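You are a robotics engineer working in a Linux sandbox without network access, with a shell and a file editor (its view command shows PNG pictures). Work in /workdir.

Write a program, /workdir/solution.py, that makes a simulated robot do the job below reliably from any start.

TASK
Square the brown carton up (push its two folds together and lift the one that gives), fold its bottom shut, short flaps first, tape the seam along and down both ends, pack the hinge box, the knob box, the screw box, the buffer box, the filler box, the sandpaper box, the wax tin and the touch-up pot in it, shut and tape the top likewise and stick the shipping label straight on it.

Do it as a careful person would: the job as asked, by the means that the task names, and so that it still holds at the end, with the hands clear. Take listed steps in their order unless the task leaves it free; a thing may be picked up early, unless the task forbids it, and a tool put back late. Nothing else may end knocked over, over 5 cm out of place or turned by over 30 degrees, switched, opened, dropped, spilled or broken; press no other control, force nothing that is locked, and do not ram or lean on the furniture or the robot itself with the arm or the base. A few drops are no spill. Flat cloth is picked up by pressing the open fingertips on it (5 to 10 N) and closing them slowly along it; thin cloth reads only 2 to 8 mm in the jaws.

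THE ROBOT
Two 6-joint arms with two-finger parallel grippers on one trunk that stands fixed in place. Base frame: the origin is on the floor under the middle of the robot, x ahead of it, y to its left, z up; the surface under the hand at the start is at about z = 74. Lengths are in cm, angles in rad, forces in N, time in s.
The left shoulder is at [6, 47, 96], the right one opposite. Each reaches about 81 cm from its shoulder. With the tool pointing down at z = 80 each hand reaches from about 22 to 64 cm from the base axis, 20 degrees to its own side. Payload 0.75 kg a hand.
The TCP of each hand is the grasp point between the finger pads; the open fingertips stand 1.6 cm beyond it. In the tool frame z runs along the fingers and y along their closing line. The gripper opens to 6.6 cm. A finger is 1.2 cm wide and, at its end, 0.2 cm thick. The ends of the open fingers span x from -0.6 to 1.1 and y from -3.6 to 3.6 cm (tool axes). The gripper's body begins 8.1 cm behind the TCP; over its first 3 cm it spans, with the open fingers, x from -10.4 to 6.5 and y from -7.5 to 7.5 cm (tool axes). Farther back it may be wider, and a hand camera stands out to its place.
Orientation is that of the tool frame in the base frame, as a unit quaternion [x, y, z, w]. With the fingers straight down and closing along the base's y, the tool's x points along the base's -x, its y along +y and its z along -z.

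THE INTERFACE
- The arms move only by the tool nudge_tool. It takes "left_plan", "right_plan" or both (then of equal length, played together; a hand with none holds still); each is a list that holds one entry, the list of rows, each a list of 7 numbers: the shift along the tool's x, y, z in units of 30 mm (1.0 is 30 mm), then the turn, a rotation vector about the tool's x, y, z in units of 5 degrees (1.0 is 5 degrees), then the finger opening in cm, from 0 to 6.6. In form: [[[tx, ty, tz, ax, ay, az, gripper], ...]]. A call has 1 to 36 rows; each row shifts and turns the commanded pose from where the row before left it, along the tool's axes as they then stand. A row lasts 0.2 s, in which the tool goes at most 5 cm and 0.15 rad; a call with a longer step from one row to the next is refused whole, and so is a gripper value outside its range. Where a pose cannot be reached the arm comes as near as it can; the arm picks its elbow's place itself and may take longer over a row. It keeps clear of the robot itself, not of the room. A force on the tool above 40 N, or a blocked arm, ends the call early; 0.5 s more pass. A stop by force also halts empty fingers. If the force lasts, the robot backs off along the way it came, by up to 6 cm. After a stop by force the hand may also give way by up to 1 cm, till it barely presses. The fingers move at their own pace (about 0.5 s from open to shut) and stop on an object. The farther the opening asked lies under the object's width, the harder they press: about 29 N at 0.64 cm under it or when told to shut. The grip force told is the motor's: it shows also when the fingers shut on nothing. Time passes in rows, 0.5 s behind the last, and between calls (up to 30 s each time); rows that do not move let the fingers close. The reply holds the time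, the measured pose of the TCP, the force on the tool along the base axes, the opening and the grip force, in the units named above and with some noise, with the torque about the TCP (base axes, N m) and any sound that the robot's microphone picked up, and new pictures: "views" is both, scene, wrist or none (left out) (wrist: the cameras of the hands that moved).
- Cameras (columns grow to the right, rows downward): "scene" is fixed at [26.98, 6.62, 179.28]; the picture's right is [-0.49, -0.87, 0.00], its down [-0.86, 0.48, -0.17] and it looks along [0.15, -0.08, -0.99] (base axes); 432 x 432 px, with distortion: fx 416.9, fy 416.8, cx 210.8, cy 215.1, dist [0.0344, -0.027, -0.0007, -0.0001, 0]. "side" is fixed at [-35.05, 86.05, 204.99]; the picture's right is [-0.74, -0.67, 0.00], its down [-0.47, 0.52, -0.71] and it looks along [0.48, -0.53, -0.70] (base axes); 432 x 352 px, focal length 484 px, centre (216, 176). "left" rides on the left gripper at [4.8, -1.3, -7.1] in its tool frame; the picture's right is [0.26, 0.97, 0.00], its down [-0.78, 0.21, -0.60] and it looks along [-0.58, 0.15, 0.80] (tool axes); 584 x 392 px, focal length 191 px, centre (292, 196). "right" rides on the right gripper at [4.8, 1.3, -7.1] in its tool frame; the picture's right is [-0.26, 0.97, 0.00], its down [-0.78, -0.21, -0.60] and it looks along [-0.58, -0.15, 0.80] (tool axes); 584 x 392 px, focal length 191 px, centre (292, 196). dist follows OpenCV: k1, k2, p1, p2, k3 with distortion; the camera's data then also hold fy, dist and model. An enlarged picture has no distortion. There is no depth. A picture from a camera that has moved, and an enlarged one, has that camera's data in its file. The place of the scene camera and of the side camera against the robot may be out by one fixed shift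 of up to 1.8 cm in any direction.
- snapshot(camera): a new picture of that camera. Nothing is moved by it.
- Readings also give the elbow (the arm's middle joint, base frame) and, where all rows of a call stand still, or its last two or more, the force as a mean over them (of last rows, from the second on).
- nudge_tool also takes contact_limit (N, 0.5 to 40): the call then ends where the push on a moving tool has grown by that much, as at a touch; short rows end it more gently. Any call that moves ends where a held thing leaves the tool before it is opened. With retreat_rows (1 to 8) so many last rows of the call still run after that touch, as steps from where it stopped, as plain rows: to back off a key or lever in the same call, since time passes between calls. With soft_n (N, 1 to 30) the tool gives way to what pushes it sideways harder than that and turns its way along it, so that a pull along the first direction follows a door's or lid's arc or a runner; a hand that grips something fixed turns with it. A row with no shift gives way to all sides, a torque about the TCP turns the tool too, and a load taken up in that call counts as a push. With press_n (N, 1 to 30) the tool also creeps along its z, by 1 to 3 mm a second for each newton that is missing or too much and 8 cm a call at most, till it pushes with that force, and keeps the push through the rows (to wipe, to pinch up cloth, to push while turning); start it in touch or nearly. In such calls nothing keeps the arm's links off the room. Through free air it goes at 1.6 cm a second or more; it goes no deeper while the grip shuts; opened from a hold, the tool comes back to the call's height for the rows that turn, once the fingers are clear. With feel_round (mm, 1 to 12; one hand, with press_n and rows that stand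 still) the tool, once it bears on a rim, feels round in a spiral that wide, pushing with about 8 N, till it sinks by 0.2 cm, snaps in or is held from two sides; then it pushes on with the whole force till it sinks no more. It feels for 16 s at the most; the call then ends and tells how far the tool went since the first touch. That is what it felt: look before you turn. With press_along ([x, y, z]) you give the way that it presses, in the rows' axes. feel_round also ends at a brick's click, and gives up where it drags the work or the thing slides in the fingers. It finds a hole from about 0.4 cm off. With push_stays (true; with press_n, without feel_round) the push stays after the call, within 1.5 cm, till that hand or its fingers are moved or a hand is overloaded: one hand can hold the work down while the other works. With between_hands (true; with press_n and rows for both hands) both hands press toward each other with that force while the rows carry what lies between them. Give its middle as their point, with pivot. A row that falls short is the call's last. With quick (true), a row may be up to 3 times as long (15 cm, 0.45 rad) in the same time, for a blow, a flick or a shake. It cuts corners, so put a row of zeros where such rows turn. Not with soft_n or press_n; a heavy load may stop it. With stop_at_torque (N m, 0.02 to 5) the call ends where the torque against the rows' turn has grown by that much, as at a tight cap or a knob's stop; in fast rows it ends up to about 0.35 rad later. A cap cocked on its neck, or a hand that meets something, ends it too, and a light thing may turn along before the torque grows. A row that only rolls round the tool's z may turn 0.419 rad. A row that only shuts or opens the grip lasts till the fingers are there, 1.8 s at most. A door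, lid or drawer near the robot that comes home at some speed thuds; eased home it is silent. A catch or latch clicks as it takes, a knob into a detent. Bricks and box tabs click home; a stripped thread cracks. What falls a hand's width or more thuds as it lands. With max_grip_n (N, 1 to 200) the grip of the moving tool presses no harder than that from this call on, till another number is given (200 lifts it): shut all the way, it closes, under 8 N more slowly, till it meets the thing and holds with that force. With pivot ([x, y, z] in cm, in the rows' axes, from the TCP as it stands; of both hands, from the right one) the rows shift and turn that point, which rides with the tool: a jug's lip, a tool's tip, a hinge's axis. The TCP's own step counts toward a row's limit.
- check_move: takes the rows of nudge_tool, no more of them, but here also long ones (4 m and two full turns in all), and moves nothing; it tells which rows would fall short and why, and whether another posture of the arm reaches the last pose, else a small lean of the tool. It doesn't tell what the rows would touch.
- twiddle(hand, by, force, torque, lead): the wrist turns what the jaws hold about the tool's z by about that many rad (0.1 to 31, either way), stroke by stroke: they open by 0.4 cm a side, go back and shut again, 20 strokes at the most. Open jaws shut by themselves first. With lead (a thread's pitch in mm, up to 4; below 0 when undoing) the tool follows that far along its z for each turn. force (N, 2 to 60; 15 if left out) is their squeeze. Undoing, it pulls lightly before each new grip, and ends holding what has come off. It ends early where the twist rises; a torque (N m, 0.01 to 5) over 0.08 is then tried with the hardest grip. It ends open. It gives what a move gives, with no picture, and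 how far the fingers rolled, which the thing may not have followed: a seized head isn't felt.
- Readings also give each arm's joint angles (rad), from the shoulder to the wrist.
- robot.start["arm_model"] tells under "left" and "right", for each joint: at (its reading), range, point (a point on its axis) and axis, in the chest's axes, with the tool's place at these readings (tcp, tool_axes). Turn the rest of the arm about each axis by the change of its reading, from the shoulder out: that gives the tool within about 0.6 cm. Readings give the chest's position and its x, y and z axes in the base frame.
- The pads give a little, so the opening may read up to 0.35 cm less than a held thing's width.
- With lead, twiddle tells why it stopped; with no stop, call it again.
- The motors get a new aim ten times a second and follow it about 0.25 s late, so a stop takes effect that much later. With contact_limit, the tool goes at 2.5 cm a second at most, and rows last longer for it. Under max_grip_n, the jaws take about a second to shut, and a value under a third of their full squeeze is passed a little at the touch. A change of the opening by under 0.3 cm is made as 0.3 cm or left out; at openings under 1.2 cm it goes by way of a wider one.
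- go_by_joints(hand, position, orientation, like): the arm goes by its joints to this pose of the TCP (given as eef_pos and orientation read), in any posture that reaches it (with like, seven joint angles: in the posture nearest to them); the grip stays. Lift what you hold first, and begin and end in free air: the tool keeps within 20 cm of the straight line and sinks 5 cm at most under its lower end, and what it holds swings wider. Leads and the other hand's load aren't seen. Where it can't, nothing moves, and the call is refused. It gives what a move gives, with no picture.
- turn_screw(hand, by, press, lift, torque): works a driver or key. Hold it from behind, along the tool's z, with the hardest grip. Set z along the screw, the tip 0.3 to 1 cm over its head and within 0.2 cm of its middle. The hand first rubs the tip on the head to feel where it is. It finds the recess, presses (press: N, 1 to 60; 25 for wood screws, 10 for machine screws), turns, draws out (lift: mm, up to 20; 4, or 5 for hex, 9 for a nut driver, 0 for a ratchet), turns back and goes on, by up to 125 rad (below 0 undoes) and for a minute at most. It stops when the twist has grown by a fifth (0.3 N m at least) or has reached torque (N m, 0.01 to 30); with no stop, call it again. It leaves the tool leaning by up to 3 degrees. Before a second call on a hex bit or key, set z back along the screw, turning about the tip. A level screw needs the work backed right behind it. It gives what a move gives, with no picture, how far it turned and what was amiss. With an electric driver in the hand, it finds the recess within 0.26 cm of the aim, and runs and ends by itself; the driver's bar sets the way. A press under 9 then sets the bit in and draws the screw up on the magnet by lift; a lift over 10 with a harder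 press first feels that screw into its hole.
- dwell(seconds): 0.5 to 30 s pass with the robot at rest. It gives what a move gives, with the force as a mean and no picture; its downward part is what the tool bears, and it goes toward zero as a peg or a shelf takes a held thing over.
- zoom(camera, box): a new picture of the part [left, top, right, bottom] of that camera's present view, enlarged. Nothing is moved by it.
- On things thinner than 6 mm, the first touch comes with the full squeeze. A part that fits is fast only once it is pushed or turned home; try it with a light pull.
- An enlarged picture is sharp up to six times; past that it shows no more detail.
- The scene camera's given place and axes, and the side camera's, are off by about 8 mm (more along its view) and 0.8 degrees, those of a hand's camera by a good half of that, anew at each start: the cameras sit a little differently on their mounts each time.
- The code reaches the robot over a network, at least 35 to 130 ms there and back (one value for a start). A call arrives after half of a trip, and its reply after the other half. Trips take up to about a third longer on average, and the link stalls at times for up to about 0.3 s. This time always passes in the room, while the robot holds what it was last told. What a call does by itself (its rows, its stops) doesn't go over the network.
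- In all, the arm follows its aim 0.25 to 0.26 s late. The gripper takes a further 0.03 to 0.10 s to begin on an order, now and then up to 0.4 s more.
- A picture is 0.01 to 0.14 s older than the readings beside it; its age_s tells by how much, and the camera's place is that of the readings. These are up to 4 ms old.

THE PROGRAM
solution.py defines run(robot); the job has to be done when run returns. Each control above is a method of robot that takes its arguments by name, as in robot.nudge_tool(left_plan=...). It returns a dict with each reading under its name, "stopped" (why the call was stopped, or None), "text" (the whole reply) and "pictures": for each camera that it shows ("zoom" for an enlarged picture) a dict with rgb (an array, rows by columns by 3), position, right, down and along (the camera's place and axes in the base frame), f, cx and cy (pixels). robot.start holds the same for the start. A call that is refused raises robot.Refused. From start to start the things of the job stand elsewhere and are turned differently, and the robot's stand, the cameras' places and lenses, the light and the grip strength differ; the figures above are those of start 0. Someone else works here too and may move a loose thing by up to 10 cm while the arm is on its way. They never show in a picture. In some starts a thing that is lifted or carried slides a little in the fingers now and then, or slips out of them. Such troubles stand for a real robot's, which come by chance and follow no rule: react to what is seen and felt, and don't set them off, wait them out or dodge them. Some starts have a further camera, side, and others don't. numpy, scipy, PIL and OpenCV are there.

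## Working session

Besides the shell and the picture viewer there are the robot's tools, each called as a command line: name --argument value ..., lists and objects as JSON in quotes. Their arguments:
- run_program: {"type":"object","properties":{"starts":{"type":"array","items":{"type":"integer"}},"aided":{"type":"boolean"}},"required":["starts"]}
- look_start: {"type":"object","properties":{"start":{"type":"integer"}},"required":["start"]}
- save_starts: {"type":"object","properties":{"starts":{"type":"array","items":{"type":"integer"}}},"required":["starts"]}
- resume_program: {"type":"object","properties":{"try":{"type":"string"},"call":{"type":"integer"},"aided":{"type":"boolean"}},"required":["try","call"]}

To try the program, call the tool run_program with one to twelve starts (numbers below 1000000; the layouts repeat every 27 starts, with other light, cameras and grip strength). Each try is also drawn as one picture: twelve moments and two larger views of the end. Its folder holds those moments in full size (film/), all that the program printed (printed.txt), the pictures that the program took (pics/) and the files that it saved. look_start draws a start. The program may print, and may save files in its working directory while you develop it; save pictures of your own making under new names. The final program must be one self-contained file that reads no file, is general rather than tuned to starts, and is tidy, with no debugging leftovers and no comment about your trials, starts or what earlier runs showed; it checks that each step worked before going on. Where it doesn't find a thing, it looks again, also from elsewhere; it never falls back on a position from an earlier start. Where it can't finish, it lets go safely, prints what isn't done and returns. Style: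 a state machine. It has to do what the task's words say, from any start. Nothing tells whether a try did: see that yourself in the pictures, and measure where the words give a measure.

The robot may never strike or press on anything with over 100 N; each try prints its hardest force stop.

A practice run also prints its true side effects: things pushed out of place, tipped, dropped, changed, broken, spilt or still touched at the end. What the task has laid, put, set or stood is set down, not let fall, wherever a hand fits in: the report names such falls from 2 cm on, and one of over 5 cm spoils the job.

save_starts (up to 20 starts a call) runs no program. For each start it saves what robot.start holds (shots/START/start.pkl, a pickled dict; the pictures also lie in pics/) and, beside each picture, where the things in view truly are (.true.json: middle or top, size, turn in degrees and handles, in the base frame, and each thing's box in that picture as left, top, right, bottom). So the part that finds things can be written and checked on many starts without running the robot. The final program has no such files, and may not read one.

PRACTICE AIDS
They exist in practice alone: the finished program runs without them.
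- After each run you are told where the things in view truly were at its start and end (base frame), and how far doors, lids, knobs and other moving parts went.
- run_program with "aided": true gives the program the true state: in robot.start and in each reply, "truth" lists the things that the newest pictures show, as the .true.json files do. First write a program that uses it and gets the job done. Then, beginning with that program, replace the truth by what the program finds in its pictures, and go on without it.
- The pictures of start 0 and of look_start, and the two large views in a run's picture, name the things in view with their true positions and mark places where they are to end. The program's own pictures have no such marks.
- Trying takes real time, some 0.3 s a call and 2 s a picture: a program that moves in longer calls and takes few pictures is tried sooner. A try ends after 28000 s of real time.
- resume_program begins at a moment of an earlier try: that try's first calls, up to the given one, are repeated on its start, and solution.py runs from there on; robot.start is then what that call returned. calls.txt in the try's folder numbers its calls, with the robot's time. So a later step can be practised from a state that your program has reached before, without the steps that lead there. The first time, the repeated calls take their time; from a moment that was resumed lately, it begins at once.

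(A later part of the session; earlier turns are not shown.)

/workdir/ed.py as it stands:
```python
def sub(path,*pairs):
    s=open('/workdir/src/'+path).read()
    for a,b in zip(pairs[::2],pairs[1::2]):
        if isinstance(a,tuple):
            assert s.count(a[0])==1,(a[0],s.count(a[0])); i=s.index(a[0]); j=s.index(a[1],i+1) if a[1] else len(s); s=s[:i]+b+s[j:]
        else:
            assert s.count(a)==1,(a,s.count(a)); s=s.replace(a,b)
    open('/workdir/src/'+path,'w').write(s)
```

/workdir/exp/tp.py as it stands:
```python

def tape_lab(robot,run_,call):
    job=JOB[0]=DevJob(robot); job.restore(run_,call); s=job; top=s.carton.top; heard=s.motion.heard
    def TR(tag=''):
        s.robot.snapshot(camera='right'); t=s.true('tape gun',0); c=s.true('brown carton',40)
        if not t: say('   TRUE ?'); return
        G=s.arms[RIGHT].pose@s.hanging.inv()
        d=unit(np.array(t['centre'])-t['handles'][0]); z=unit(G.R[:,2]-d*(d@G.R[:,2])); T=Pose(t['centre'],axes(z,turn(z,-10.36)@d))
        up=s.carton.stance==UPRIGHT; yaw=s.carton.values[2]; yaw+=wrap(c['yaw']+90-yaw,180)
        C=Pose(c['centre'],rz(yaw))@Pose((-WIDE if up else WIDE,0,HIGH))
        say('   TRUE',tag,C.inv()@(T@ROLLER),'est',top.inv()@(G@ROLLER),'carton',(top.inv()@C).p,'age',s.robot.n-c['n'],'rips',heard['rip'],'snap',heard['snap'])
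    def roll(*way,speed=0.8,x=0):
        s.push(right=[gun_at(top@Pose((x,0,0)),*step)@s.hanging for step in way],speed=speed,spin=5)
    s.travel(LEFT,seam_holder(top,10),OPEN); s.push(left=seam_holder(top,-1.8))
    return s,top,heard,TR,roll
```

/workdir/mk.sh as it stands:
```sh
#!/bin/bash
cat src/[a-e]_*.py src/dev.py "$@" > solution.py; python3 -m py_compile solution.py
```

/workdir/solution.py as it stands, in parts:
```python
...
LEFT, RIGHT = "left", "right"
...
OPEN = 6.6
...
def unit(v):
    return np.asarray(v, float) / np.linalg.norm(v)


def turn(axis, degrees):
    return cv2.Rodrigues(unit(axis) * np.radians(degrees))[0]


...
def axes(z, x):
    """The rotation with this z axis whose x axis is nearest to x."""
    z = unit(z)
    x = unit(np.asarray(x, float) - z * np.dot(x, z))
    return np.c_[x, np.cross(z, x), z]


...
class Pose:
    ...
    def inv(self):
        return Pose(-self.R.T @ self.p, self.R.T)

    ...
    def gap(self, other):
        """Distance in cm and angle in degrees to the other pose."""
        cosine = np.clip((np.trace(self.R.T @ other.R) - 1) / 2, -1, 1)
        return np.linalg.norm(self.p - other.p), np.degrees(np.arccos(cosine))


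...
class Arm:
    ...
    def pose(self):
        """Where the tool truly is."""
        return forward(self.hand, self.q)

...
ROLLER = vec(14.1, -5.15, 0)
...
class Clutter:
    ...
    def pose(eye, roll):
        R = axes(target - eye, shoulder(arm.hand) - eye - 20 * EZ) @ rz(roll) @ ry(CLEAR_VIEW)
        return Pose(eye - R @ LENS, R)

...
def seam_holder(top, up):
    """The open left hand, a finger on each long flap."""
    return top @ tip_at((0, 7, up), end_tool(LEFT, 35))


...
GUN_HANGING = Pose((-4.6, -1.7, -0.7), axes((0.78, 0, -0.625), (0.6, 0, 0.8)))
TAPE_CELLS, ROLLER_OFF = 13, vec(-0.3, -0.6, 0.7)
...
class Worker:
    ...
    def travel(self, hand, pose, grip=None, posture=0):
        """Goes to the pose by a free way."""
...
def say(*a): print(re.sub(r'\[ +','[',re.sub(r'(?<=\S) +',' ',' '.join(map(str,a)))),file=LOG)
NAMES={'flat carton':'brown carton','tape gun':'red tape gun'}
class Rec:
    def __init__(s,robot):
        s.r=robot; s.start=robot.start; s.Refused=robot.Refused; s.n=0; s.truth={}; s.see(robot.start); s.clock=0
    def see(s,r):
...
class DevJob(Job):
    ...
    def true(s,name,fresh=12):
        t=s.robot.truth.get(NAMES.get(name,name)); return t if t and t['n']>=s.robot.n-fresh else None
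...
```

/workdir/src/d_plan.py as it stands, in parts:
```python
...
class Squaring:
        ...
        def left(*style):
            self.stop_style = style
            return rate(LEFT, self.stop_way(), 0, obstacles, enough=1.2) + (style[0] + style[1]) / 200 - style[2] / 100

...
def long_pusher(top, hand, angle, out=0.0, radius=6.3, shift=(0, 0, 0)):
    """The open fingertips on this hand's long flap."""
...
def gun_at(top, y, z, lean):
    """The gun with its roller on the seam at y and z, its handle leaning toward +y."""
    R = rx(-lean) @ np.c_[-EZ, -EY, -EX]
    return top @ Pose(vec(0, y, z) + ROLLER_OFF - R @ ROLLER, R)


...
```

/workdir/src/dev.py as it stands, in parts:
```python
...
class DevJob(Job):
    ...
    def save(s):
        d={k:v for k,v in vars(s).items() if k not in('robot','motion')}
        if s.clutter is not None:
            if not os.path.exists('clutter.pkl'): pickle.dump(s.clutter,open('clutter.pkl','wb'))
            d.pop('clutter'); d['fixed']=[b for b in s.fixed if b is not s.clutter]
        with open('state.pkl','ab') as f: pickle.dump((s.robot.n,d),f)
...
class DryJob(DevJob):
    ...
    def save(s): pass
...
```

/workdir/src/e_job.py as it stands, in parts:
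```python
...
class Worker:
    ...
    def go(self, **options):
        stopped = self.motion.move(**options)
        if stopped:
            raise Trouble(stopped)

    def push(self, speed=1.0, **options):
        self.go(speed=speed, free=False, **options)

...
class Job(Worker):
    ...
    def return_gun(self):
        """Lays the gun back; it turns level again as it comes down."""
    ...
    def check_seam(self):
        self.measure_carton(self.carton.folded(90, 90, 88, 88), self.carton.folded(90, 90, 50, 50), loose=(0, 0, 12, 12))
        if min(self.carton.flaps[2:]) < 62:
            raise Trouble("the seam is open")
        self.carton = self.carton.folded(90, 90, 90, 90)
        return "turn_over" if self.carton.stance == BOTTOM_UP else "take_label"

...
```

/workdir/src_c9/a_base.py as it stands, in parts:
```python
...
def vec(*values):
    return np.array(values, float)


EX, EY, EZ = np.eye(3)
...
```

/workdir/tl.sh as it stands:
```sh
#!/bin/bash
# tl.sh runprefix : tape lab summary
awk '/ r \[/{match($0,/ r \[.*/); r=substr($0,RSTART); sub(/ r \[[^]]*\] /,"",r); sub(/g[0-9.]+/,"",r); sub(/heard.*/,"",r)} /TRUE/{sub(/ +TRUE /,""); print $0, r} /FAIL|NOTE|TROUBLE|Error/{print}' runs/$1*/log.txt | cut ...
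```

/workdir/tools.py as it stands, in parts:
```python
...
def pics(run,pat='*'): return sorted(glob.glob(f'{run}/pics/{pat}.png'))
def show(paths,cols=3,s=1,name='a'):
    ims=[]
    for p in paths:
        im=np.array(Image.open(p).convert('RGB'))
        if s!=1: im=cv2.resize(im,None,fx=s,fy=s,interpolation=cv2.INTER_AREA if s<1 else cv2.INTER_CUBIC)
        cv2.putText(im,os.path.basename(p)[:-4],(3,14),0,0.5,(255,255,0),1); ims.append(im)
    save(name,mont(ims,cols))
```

View /workdir/v/a.png

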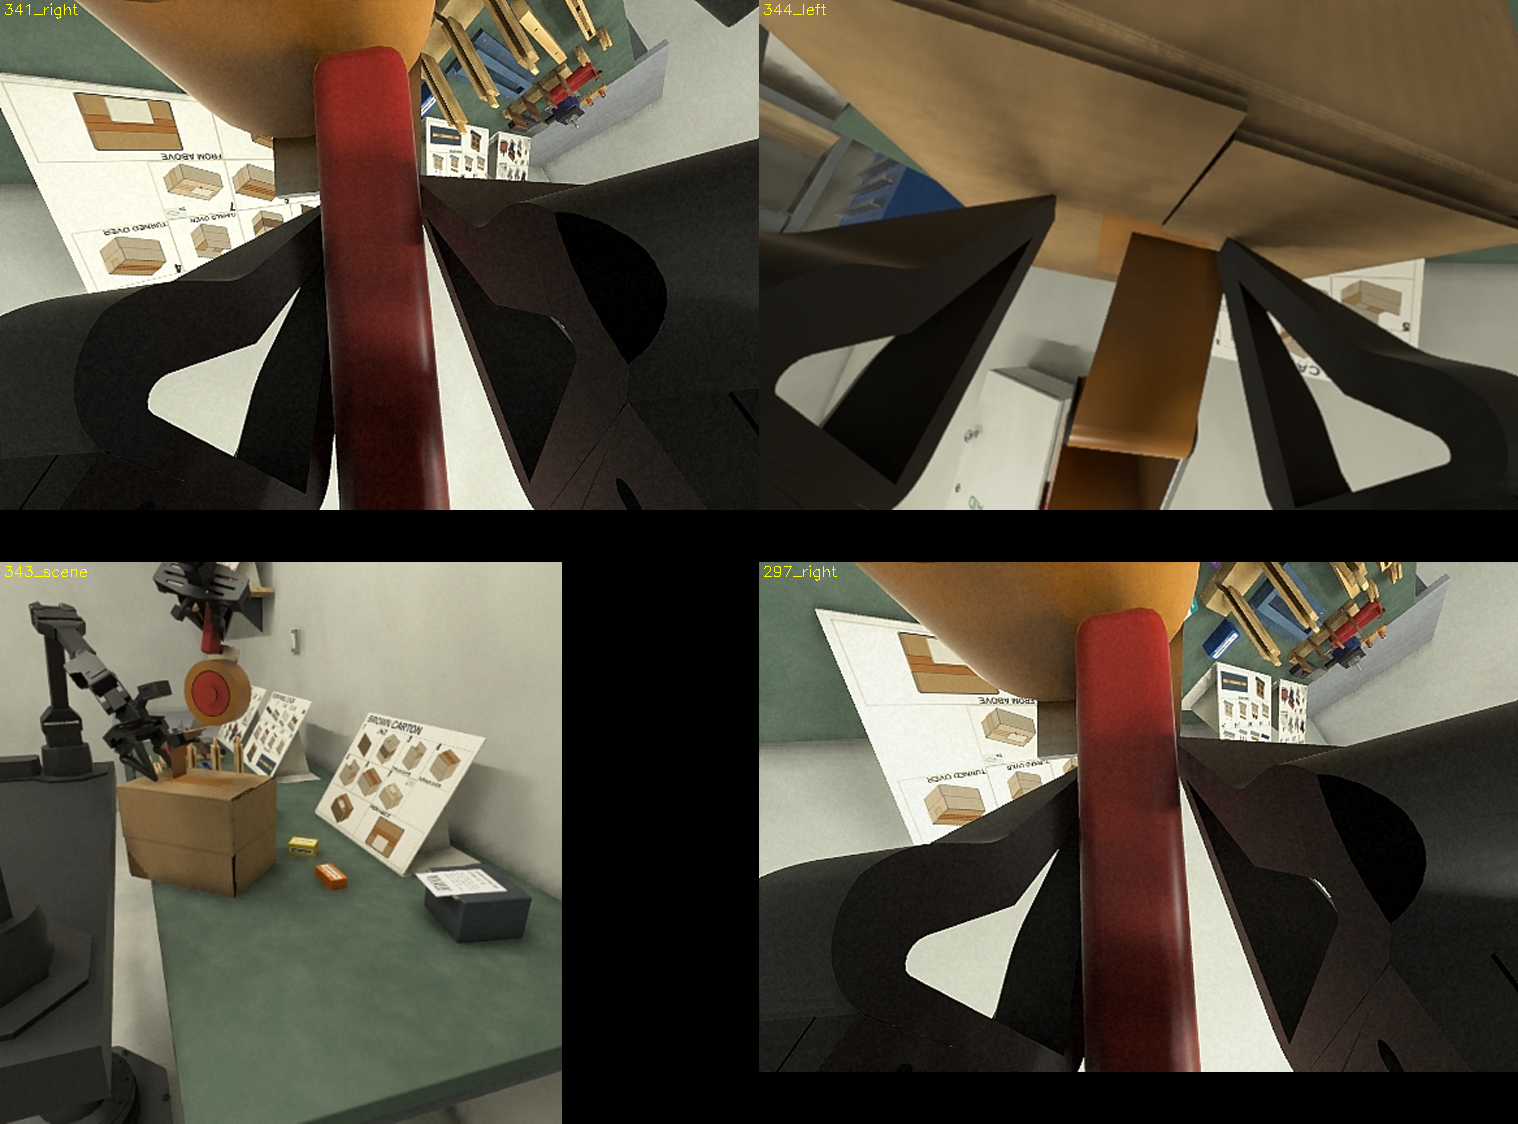

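```bash
cd /workdir && python3 - <<'EOF'
from ed import sub
sub('../exp/tp.py',"    s.travel(LEFT,seam_holder(top,10),OPEN)","""    s.robot.snapshot(camera='right'); t=s.true('tape gun',0); G=s.arms[RIGHT].pose@s.hanging.inv()
    d=unit(np.array(t['centre'])-t['handles'][0]); z=unit(G.R[:,2]-d*(d@G.R[:,2])); T=Pose(t['centre'],axes(z,turn(z,-10.36)@d))
    s.hanging=T.inv()@s.arms[RIGHT].pose; say('hanging',s.hanging.p,s.hanging.gap(GUN_HANGING)); ROLLER_OFF[:]=(0,0,0.5)
    s.travel(LEFT,seam_holder(top,10),OPEN)""")
sub('../exp/tp.py',"'carton',(top.inv()@C).p,'age',s.robot.n-c['n'],","'tilt %.0f'%np.degrees(np.arcsin(d@C.R[:,0])),")
sub('../exp/tp.py',"'est',top.inv()@(G@ROLLER),","")
EOF
cat > exp/x2.py <<'EOF'

def run(robot):
    s,top,heard,TR,roll=tape_lab(robot,'078_start31',184)
    roll((-17,-2,-40),(-15.3,-6.5,-40),speed=2); TR('free')
    for z in np.arange(-6.4,0.7,0.45): roll((-11.7,z,-40)); TR('z%.1f'%z)
    roll((-14.5, 0, -35), (-14.5, 3.3, -20), (-12.6, 3.3, -15), speed=1.4); TR()
    for y in np.arange(-12.2,-4,0.5): roll((y,0.2,-15)); TR('y%.1f'%y)
    roll((-4,13,-15),speed=2); TR('lift')
    roll((-10,3,-15),(-10,0,-15),speed=1.5); TR('again on tape')
    for y in np.arange(-8.7,-4,1.3): roll((y,0.2,-15)); TR('re y%.1f'%y)
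    roll((-4,13,-15),speed=2); TR('lift')
    roll((0,3,-15),(0,0.2,-15),speed=1.5,x=-2.2); TR('off')
    for x in np.arange(-1.9,0.1,0.3): roll((0,2,-15),(0,0.2,-15),x=x); TR('x%.1f'%x)
    roll((4,9,-15))
    s.robot.snapshot(camera='scene'); s.robot.snapshot(camera='left')
EOF
./mk.sh exp/tp.py exp/x2.py && grep -c "s.hanging=T.inv" solution.py
```

```text
1
```

resume_program --try "078_start31" --call 184 --aided true

```text
start 31: the program ran to its end; ended at 454 s after 106 calls; force stops 0; side effects: kit carton back bottom is still touched; kit carton front bottom is still touched; kit gun is still touched; picture: runs/082_start31/film.png
truly, at the start (base frame, cm): brown carton middle [35.8, -15.6, 74.2], turned -90.0 degrees; hinge box middle [34.7, 16.6, 75.8], turned 121.0 degrees; brown carton inside top [31.3, -15.6, 82.8], turned -90.0 degrees; knob box middle [33.5, 3.8, 76.0], turned -55.0 degrees; screw box middle [57.4, -5.9, 75.4], turned -35.0 degrees; buffer box middle [39.5, 24.7, 75.1], turned -2.0 degrees; filler box middle [57.6, -20.7, 75.1], turned 94.0 degrees; sandpaper box middle [48.0, 22.0, 75.2], turned 88.0 degrees; wax tin middle [46.1, 8.0, 75.3], turned -178.0 degrees; touch-up pot middle [54.6, 13.8, 76.0], turned -63.0 degrees; shipping label middle [70.9, -40.3, 81.5], turned -99.0 degrees; brown carton left wall middle [35.8, -12.1, 74.9], turned to 2.0 degrees (shut 90.0, open 0.0); brown carton back wall middle [35.8, -32.6, 75.2], turned to 178.0 degrees (shut 90.0, open 0.0); brown carton front top flap middle [45.2, -15.6, 74.2], turned to 0.0 degrees (shut 90.0, open 0.0); brown carton left top flap middle [44.8, -12.1, 74.9], turned to 0.0 degrees (shut 90.0, open 0.0); brown carton front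 bottom flap middle [26.4, -15.6, 74.2], turned to 0.0 degrees (shut 90.0, open 0.0)
truly, at the end (base frame, cm): brown carton middle [29.0, -13.8, 87.6], turned -41.0 degrees; hinge box middle [60.3, 43.1, 75.8], turned 176.0 degrees; brown carton inside top [34.7, -7.2, 92.1], turned -41.0 degrees; knob box middle [56.9, 22.1, 76.0], turned 64.0 degrees; screw box middle [57.4, -5.9, 75.4], turned -35.0 degrees; buffer box middle [39.5, 24.7, 75.1], turned -2.0 degrees; filler box middle [57.6, -20.7, 75.1], turned 94.0 degrees; sandpaper box middle [48.0, 22.0, 75.2], turned 88.0 degrees; wax tin middle [46.1, 8.0, 75.3], turned -178.0 degrees; touch-up pot middle [54.6, 13.8, 76.0], turned -63.0 degrees; shipping label middle [70.9, -40.3, 81.5], turned -99.0 degrees; brown carton left bottom flap middle [28.8, -2.3, 91.2], turned to 104.6 degrees (shut 90.0, open 0.0); brown carton front bottom flap middle [31.8, -10.5, 92.7], turned to 90.3 degrees (shut 90.0, open 0.0); brown carton left wall middle [25.7, 0.5, 87.6], turned to 87.6 degrees (shut 90.0, open 0.0); red tape gun middle [38.4, -10.4, 113.3], turned 151.0 degrees; brown carton back bottom flap middle [38.0, -4.3, 92.7], turned to 90.6 degrees (shut 90.0, open 0.0)
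truly, parts that move: brown carton left wall turns from 90 (shut) to 0 (open) degrees: 2 at the start, 2 to 88.1 on the way, 87.6 at the end; brown carton back wall turns from 90 (shut) to 0 (open) degrees: 178 at the start, 91.9 to 178 on the way, 92.4 at the end; brown carton front top flap turns from 90 (shut) to 0 (open) degrees: 0 at the start, 0 to 0 on the way, 0 at the end; brown carton left top flap turns from 90 (shut) to 0 (open) degrees: 0 at the start, 0 to 0 on the way, 0 at the end; brown carton front bottom flap turns from 90 (shut) to 0 (open) degrees: 0 at the start, 0 to 90.3 on the way, 90.3 at the end; brown carton back bottom flap turns from 90 (shut) to 0 (open) degrees: 51.5 at the start, 51.5 to 90.7 on the way, 90.6 at the end; brown carton right bottom flap turns from 90 (shut) to 0 (open) degrees: 104.7 at the start, 104.7 to 104.7 on the way, 104.7 at the end; brown carton left bottom flap turns from 90 (shut) to 0 (open) degrees: 104.7 at the start, 104.6 to 104.7 on the way, 104.6 at the end
```

```bash
cd /workdir && grep hanging runs/082*/log.txt; ./tl.sh 082
```

```text
hanging [-5.52 -1.73 -1.14] (np.float64(1.0198926186311148), np.float64(2.081679101401016))
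free [0.4 -15.66 -6.84] tilt -2 rips 0 snap 0 e[0.2 -0.2 -0.5] F[14 1 -4] 
z-6.4 [0.53 -13.94 -7.65] tilt 0 rips 0 snap 0 e[0.7 -1.3 -0.4] F[15 -3 -4] 
z-6.0 [0.44 -13.79 -7.23] tilt -0 rips 0 snap 0 e[0.7 -1. -0.3] F[4 -2 -8] 
z-5.5 [0.43 -13.83 -7.08] tilt -0 rips 0 snap 0 e[0.6 -1. -0.5] F[5 -3 -8] 
z-5.0 [0.41 -13.79 -6.43] tilt -0 rips 0 snap 0 e[0.6 -1. -0.5] F[6 -3 -8] 
z-4.6 [0.16 -13.83 -6.1 ] tilt -1 rips 0 snap 0 e[0.6 -1.1 -0.5] F[6 -2 -10] 
z-4.1 [0.42 -13.79 -5.53] tilt -0 rips 0 snap 0 e[0.6 -1. -0.5] F[5 -2 -9] 
z-3.7 [0.43 -13.79 -5.13] tilt -0 rips 0 snap 0 e[0.6 -0.9 -0.6] F[4 -3 -8] 
z-3.2 [0.24 -13.78 -4.61] tilt -1 rips 1 snap 0 e[0.6 -0.9 -0.5] F[4 -3 -8]  
z-2.8 [0.32 -13.84 -4.3 ] tilt -1 rips 1 snap 0 e[0.6 -0.9 -0.6] F[6 -3 -8] 
z-2.3 [0.24 -13.78 -3.81] tilt -1 rips 1 snap 0 e[0.7 -0.9 -0.5] F[4 -2 -6] 
z-1.9 [0.25 -13.78 -3.51] tilt -1 rips 2 snap 0 e[0.7 -0.9 -0.6] F[5 -2 -9]  
z-1.4 [0.33 -13.84 -3.1 ] tilt -1 rips 2 snap 0 e[0.6 -0.9 -0.6] F[6 -2 -9] 
z-1.0 [0.44 -13.79 -2.63] tilt -0 rips 2 snap 0 e[0.6 -1. -0.7] F[5 -3 -9] 
z-0.5 [0.33 -13.84 -2.2 ] tilt -1 rips 2 snap 0 e[0.6 -0.9 -0.6] F[5 -2 -8] 
z-0.1 [0.33 -13.84 -1.6 ] tilt -1 rips 3 snap 0 e[0.6 -0.9 -0.5] F[4 -4 -8]  
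z0.4 [0.34 -13.88 -1.36] tilt -1 rips 3 snap 0 e[0.6 -1. -0.6] F[5 -3 -8] 
[0.48 -13.33 2.76] tilt -1 rips 3 snap 0 e[0.4 -0.3 -0.5] F[11 3 0] 
y-12.2 [0.65 -13.69 0.16] tilt 0 rips 4 snap 0 e[0.5 -0.6 0.2] F[11 1 1]  
y-11.7 [0.32 -13.67 -0.54] tilt -1 rips 4 snap 0 e[0.8 -0.9 -0.6] F[12 0 -1] 
y-11.2 [0.39 -13.81 -0.72] tilt -0 rips 4 snap 0 e[0.9 -1. -0.6] F[12 0 -1] 
y-10.7 [0.27 -13.71 -0.83] tilt -0 rips 4 snap 0 e[1. -1.3 -0.5] F[14 -1 -1] 
y-10.2 [0.24 -13.67 -1.15] tilt -1 rips 4 snap 0 e[1. -1.1 -0.6] F[13 -1 -1] 
y-9.7 [0.16 -13.85 -1.36] tilt -1 rips 4 snap 0 e[1. -1.3 -0.5] F[13 -2 0] 
y-9.2 [0.17 -13.77 -1.36] tilt -1 rips 4 snap 0 e[1.2 -1.4 -0.6] F[14 0 -1] 
y-8.7 [0.22 -13.93 -1.52] tilt -0 rips 4 snap 0 e[1.3 -1.5 -0.5] F[15 -2 0] 
y-8.2 [0.14 -13.72 -1.42] tilt -0 rips 4 snap 0 e[1.5 -1.7 -0.5] F[16 -2 -2] 
y-7.7 [0.06 -13.71 -1.51] tilt -0 rips 4 snap 0 e[1.6 -1.9 -0.4] F[17 -2 -1] 
y-7.2 [-0.06 -13.71 -1.63] tilt -1 rips 4 snap 0 e[1.6 -1.8 -0.4] F[16 -3 -1] 
y-6.7 [0.02 -13.78 -1.68] tilt -1 rips 4 snap 0 e[1.7 -1.9 -0.5] F[17 -3 -1] 
y-6.2 [-0.2 -13.87 -1.92] tilt -2 rips 4 snap 0 e[1.7 -1.7 -0.5] F[15 -2 -2] 
y-5.7 [-0.29 -13.89 -1.9 ] tilt -2 rips 4 snap 0 e[1.8 -1.9 -0.5] F[16 -3 -2] 
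y-5.2 [-0.37 -13.74 -1.97] tilt -2 rips 4 snap 0 e[1.8 -1.9 -0.6] F[16 -1 -1] 
y-4.7 [-0.47 -13.79 -1.97] tilt -2 rips 4 snap 0 e[1.9 -1.9 -0.5] F[16 -3 -1] 
y-4.2 [-0.55 -13.64 -2.03] tilt -2 rips 4 snap 0 e[1.9 -1.9 -0.6] F[16 -2 -1] 
lift [-0.4 -3.94 12.63] tilt -3 rips 4 snap 1 e[0.5 0. -0.5] F[-8 -4 -12]  
again on tape [-0.27 -9.13 1.46] tilt -2 rips 5 snap 1 e[0. -0.3 1.3] F[8 2 8]  
re y-8.7 [-0.33 -8.36 1.44] tilt -2 rips 5 snap 1 e[0.3 -0.4 1. ] F[9 2 6] 
re y-7.4 [-0.3 -7.02 1.44] tilt -2 rips 6 snap 1 e[0.2 -0.3 1. ] F[8 2 7]  
re y-6.1 [-0.22 -5.75 1.44] tilt -2 rips 7 snap 1 e[0.3 -0.2 1.1] F[8 2 7]  
re y-4.8 [-0.26 -4.15 1.58] tilt -2 rips 7 snap 1 e[0.3 -0.2 1.1] F[8 2 6] 
lift [-0.72 -4.07 12.55] tilt -4 rips 7 snap 2 e[0.5 -0.1 -0.5] F[-9 -5 -12]  
off [-2.57 0.97 1.58] tilt -2 rips 7 snap 2 e[-0.1 0. 1.1] F[5 2 6] 
x-1.9 [-2.34 1.51 1.49] tilt -4 rips 7 snap 2 e[0.2 0.3 0.6] F[6 3 10] 
x-1.6 [-1.81 1.39 1.49] tilt -2 rips 7 snap 2 e[0.1 0.2 0.8] F[6 3 9] 
x-1.3 [-1.7 1.42 1.59] tilt -3 rips 7 snap 2 e[0.1 0.1 0.7] F[6 2 8] 
x-1.0 [-1.2 1.28 1.49] tilt -2 rips 8 snap 2 e[0.2 0.2 0.7] F[6 4 8]  
x-0.7 [-1.09 1.11 1.43] tilt -3 rips 8 snap 2 e[0.2 0.1 0.8] F[7 3 8] 
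x-0.4 [-0.71 1.14 1.35] tilt -2 rips 8 snap 2 e[0.1 0.1 0.8] F[6 2 8] 
x-0.1 [-0.53 0.9 1.39] tilt -3 rips 8 snap 2 e[0.2 0.1 0.9] F[7 3 8] 
```

```bash
cd /workdir && python3 - <<'EOF'
from ed import sub
sub('../exp/tp.py',"'snap',heard['snap'])","'snap',heard['snap']); return C.inv()@(T@ROLLER)")
EOF
cat > exp/x2.py <<'EOF'

def run(robot):
    s,top,heard,TR,roll=tape_lab(robot,'078_start31',184); left=s.arms[LEFT]; X=[-0.3]
    def step(y,z,lean):
        roll((y,z,lean),x=X[0]); p=TR('%.1f %.1f'%(y,z))
        if p is not None: X[0]-=0.4*p[0]
    roll((-17,-2,-40),(-15.3,-4,-40),speed=2,x=X[0])
    for z in np.arange(-4.4,1.5,0.7): step(-12,z,-40)
    roll((-14.5, 1.5, -35), (-14.5, 3.8, -20), (-11.8, 3.8, -15), speed=1.4,x=X[0]); TR()
    for y in np.arange(-11.8,-3,0.6): step(y,0.3,-15)
    roll((-3.4,2.8,-15),(2,2.8,-8),x=X[0]); TR('hop')
    s.go(left=[left.goal + 5 * EZ, left.goal + top.R @ vec(3, 2, 7), long_pusher(top, LEFT, 90, 3, 3)])
    s.push(left=long_pusher(top, LEFT, 90, -2.8, 3))
    for y in np.arange(2,12.1,0.6): step(y,0.3,-8+(y-2)*2.3)
    roll((11.5, 2.5, 25), (15, 2.5, 50), (14.7, 0.3, 58), speed=1.4,x=X[0]); TR()
    for z in np.arange(0.3,-6.2,0.6*-1): step(12.3,z,58)
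    for lean in (45,38,30,22):
        step(12.3,-5,lean)
        if heard['snap']: break
    roll((16, -4, lean), (16, 4, 20), speed=1.5)
    s.push(left=[left.goal + 5 * EZ, left.goal + vec(-3, 16, 14)], right=[gun_at(top, 8, 6, 10) @ s.hanging], speed=3)
    s.return_gun(); s.check_seam()
    s.robot.snapshot(camera='scene')
EOF
./mk.sh exp/tp.py exp/x2.py
```

```text
(no output)
```

resume_program --try "078_start31" --call 184 --aided true

```text
start 31: the program crashed; ended at 450 s after 93 calls; force stops 0; side effects: kit carton back bottom is still touched; kit gun is still touched; picture: runs/083_start31/film.png
truly, at the start (base frame, cm): brown carton middle [35.8, -15.6, 74.2], turned -90.0 degrees; hinge box middle [34.7, 16.6, 75.8], turned 121.0 degrees; brown carton inside top [31.3, -15.6, 82.8], turned -90.0 degrees; knob box middle [33.5, 3.8, 76.0], turned -55.0 degrees; screw box middle [57.4, -5.9, 75.4], turned -35.0 degrees; buffer box middle [39.5, 24.7, 75.1], turned -2.0 degrees; filler box middle [57.6, -20.7, 75.1], turned 94.0 degrees; sandpaper box middle [48.0, 22.0, 75.2], turned 88.0 degrees; wax tin middle [46.1, 8.0, 75.3], turned -178.0 degrees; touch-up pot middle [54.6, 13.8, 76.0], turned -63.0 degrees; shipping label middle [70.9, -40.3, 81.5], turned -99.0 degrees; brown carton left wall middle [35.8, -12.1, 74.9], turned to 2.0 degrees (shut 90.0, open 0.0); brown carton back wall middle [35.8, -32.6, 75.2], turned to 178.0 degrees (shut 90.0, open 0.0); brown carton front top flap middle [45.2, -15.6, 74.2], turned to 0.0 degrees (shut 90.0, open 0.0); brown carton left top flap middle [44.8, -12.1, 74.9], turned to 0.0 degrees (shut 90.0, open 0.0); brown carton front bottom flap middle [26.4,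 -15.6, 74.2], turned to 0.0 degrees (shut 90.0, open 0.0)
truly, at the end (base frame, cm): brown carton middle [28.9, -13.3, 87.6], turned -41.0 degrees; hinge box middle [60.3, 43.1, 75.8], turned 176.0 degrees; brown carton inside top [34.6, -6.7, 92.1], turned -41.0 degrees; knob box middle [56.9, 22.1, 76.0], turned 64.0 degrees; screw box middle [57.4, -5.9, 75.4], turned -35.0 degrees; buffer box middle [39.5, 24.7, 75.1], turned -2.0 degrees; filler box middle [57.6, -20.7, 75.1], turned 94.0 degrees; sandpaper box middle [48.0, 22.0, 75.2], turned 88.0 degrees; wax tin middle [46.1, 8.0, 75.3], turned -178.0 degrees; touch-up pot middle [54.6, 13.8, 76.0], turned -63.0 degrees; shipping label middle [70.9, -40.3, 81.5], turned -99.0 degrees; brown carton back bottom flap middle [37.9, -3.8, 92.7], turned to 90.6 degrees (shut 90.0, open 0.0); brown carton back wall middle [40.7, -0.6, 87.6], turned to 92.3 degrees (shut 90.0, open 0.0); red tape gun middle [18.8, 6.2, 107.6], turned -42.0 degrees; brown carton right bottom flap middle [41.0, -12.0, 91.2], turned to 104.7 degrees (shut 90.0, open 0.0); brown carton front bottom flap middle [31.7, -10.0, 92.7], turned to 90.5 degrees (shut 90.0, open 0.0)
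truly, parts that move: brown carton left wall turns from 90 (shut) to 0 (open) degrees: 2 at the start, 2 to 88.1 on the way, 87.7 at the end; brown carton back wall turns from 90 (shut) to 0 (open) degrees: 178 at the start, 91.9 to 178 on the way, 92.3 at the end; brown carton front top flap turns from 90 (shut) to 0 (open) degrees: 0 at the start, 0 to 0 on the way, 0 at the end; brown carton left top flap turns from 90 (shut) to 0 (open) degrees: 0 at the start, 0 to 0 on the way, 0 at the end; brown carton front bottom flap turns from 90 (shut) to 0 (open) degrees: 0 at the start, 0 to 90.5 on the way, 90.5 at the end; brown carton back bottom flap turns from 90 (shut) to 0 (open) degrees: 51.5 at the start, 51.5 to 90.7 on the way, 90.6 at the end; brown carton right bottom flap turns from 90 (shut) to 0 (open) degrees: 104.7 at the start, 104.7 to 104.7 on the way, 104.7 at the end; brown carton left bottom flap turns from 90 (shut) to 0 (open) degrees: 104.7 at the start, 104.6 to 104.7 on the way, 104.6 at the end
Traceback (most recent call last):
  File "solution.py", line 2487, in run
    roll((11.5, 2.5, 25), (15, 2.5, 50), (14.7, 0.3, 58), speed=1.4,x=X[0]); TR()
    ~~~~^^^^^^^^^^^^^^^^^^^^^^^^^^^^^^^^^^^^^^^^^^^^^^^^^^^^^^^^^^^^^^^^^^^
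  File "solution.py", line 2467, in roll
    s.push(right=[gun_at(top@Pose((x,0,0)),*step)@s.hanging for step in way],speed=speed,spin=5)
    ~~~~~~^^^^^^^^^^^^^^^^^^^^^^^^^^^^^^^^^^^^^^^^^^^^^^^^^^^^^^^^^^^^^^^^^^^^^^^^^^^^^^^^^^^^^^
  File "solution.py", line 1515, in push
    self.go(speed=speed, free=False, **options)
    ~~~~~~~^^^^^^^^^^^^^^^^^^^^^^^^^^^^^^^^^^^^
  File "solution.py", line 1512, in go
    raise Trouble(stopped)
devmod.Trouble: right hand out of reach, approached as far as the arm can: row 13 (row 13: the arm is stretched; short by 0.9 cm and 0.035 rad)
```

```bash
cd /workdir && ./tl.sh 083 | sed 's/ e\[.*//'; python3 -c "
from tools import *
show(pics('runs/083_start31')[-5:-1],2,1.3)"
```

```text
-12.0 -4.4 [0.23 -13.89 -4.88] tilt -0 rips 1 snap 0
-12.0 -3.7 [0.01 -13.91 -4.41] tilt -1 rips 1 snap 0
-12.0 -3.0 [-0.2 -13.78 -3.72] tilt -1 rips 1 snap 0
-12.0 -2.3 [-0.01 -13.87 -3.05] tilt -1 rips 2 snap 0
-12.0 -1.6 [-0.18 -13.78 -2.42] tilt -1 rips 2 snap 0
-12.0 -0.9 [0.19 -13.79 -1.64] tilt -0 rips 2 snap 0
-12.0 -0.2 [0.17 -13.79 -0.94] tilt -0 rips 3 snap 0
-12.0 0.5 [0.17 -13.79 -0.24] tilt -0 rips 3 snap 0
-12.0 1.2 [-0.12 -13.27 0.81] tilt -1 rips 4 snap 0
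[0.05 -12.65 3.57] tilt -1 rips 4 snap 0
-11.8 0.3 [0.4 -12.44 1.4 ] tilt 0 rips 4 snap 0
-11.2 0.3 [0.17 -12.14 1.4 ] tilt 0 rips 4 snap 0
-10.6 0.3 [0.1 -10.98 1.37] tilt -0 rips 4 snap 0
-10.0 0.3 [-0.1 -10.31 1.34] tilt -0 rips 4 snap 0
-9.4 0.3 [-0.12 -9.67 1.34] tilt -0 rips 5 snap 0
-8.8 0.3 [-0.02 -9.18 1.34] tilt -0 rips 5 snap 0
-8.2 0.3 [-0.04 -8.54 1.34] tilt -0 rips 5 snap 0
-7.6 0.3 [0.1 -7.75 1.4 ] tilt -0 rips 6 snap 0
-7.0 0.3 [-0.09 -7.26 1.34] tilt -0 rips 6 snap 0
-6.4 0.3 [0.11 -6.55 1.4 ] tilt -0 rips 6 snap 0
-5.8 0.3 [0.03 -5.97 1.4 ] tilt -0 rips 6 snap 0
-5.2 0.3 [0.07 -5.27 1.4 ] tilt -0 rips 7 snap 0
-4.6 0.3 [-0.02 -4.69 1.4 ] tilt -0 rips 7 snap 0
-4.0 0.3 [-0.05 -4.05 1.4 ] tilt -0 rips 7 snap 0
-3.4 0.3 [-0.08 -3.41 1.4 ] tilt -0 rips 8 snap 0
hop [-0.33 1.8 2.8 ] tilt -1 rips 8 snap 0
2.0 0.3 [-0.67 1.71 1.45] tilt -1 rips 9 snap 0
2.6 0.3 [-0.29 2.07 1.43] tilt -1 rips 9 snap 0
3.2 0.3 [-0.04 2.88 1.48] tilt -0 rips 10 snap 0
3.8 0.3 [-0.15 3.48 1.38] tilt -0 rips 10 snap 0
4.4 0.3 [-0.22 4. 1.4 ] tilt -0 rips 10 snap 0
5.0 0.3 [-0.28 4.53 1.37] tilt -1 rips 11 snap 0
5.6 0.3 [0.02 5.02 1.3 ] tilt -0 rips 11 snap 0
6.2 0.3 [-0.07 5.78 1.41] tilt -0 rips 11 snap 0
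6.8 0.3 [0.09 5.89 1.34] tilt -0 rips 11 snap 0
7.4 0.3 [-0.05 6.9 1.4 ] tilt -0 rips 12 snap 0
8.0 0.3 [-0.11 7.26 1.38] tilt -1 rips 12 snap 0
8.6 0.3 [0.06 8.03 1.38] tilt -0 rips 12 snap 0
9.2 0.3 [-0.06 8.43 1.38] tilt -0 rips 13 snap 0
9.8 0.3 [-0.14 8.96 1.38] tilt -1 rips 13 snap 0
10.4 0.3 [-0.19 9.65 1.33] tilt -1 rips 13 snap 0
11.0 0.3 [-0.05 10.26 1.38] tilt -1 rips 14 snap 0
11.6 0.3 [0.04 10.74 1.33] tilt -0 rips 14 snap 0
  NOTE 277 run:2487 right hand out of reach, approached as far as the arm can: row 13 (row 13: the arm is stretched; short by 0.9 cm and 0.035 rad)
```

View /workdir/v/a.png

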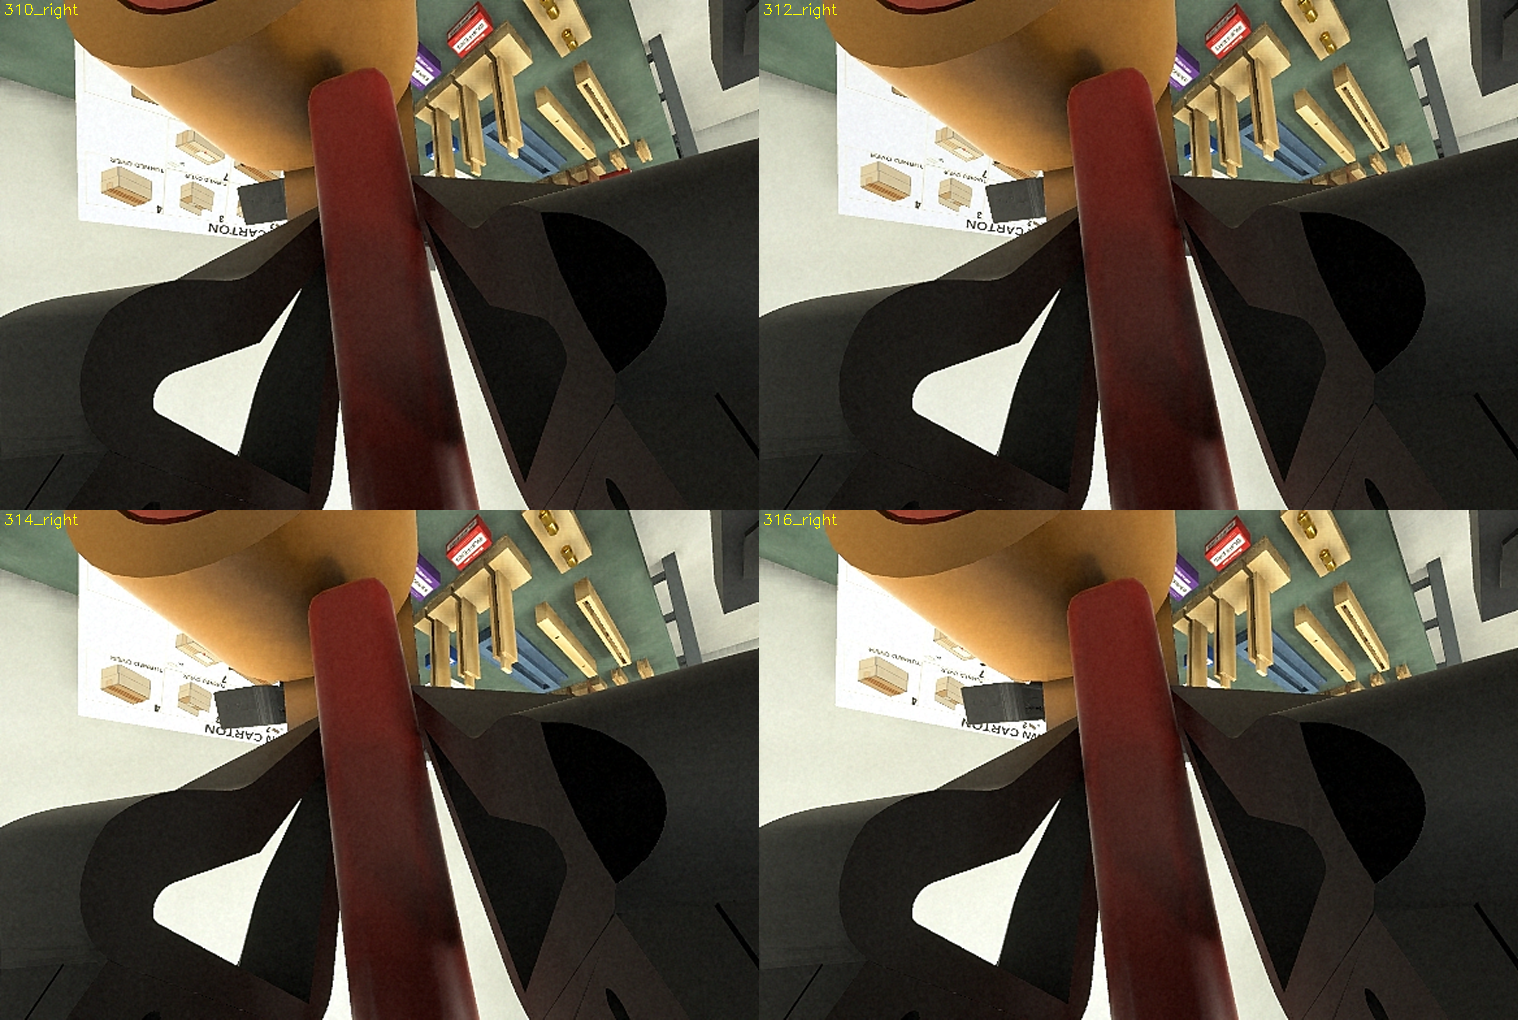

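```bash
cd /workdir && ls runs/083_start31/film | tail -5; python3 -c "
from PIL import Image
im=Image.open('runs/083_start31/film.png'); print(im.size)
w,h=im.size; im.crop((0,int(h*0.55),w,h)).save('v/a.png')"
```

```text
07_430s.png
08_430s.png
09_430s.png
10_450s.png
11_450s.png
(1280, 1000)
```

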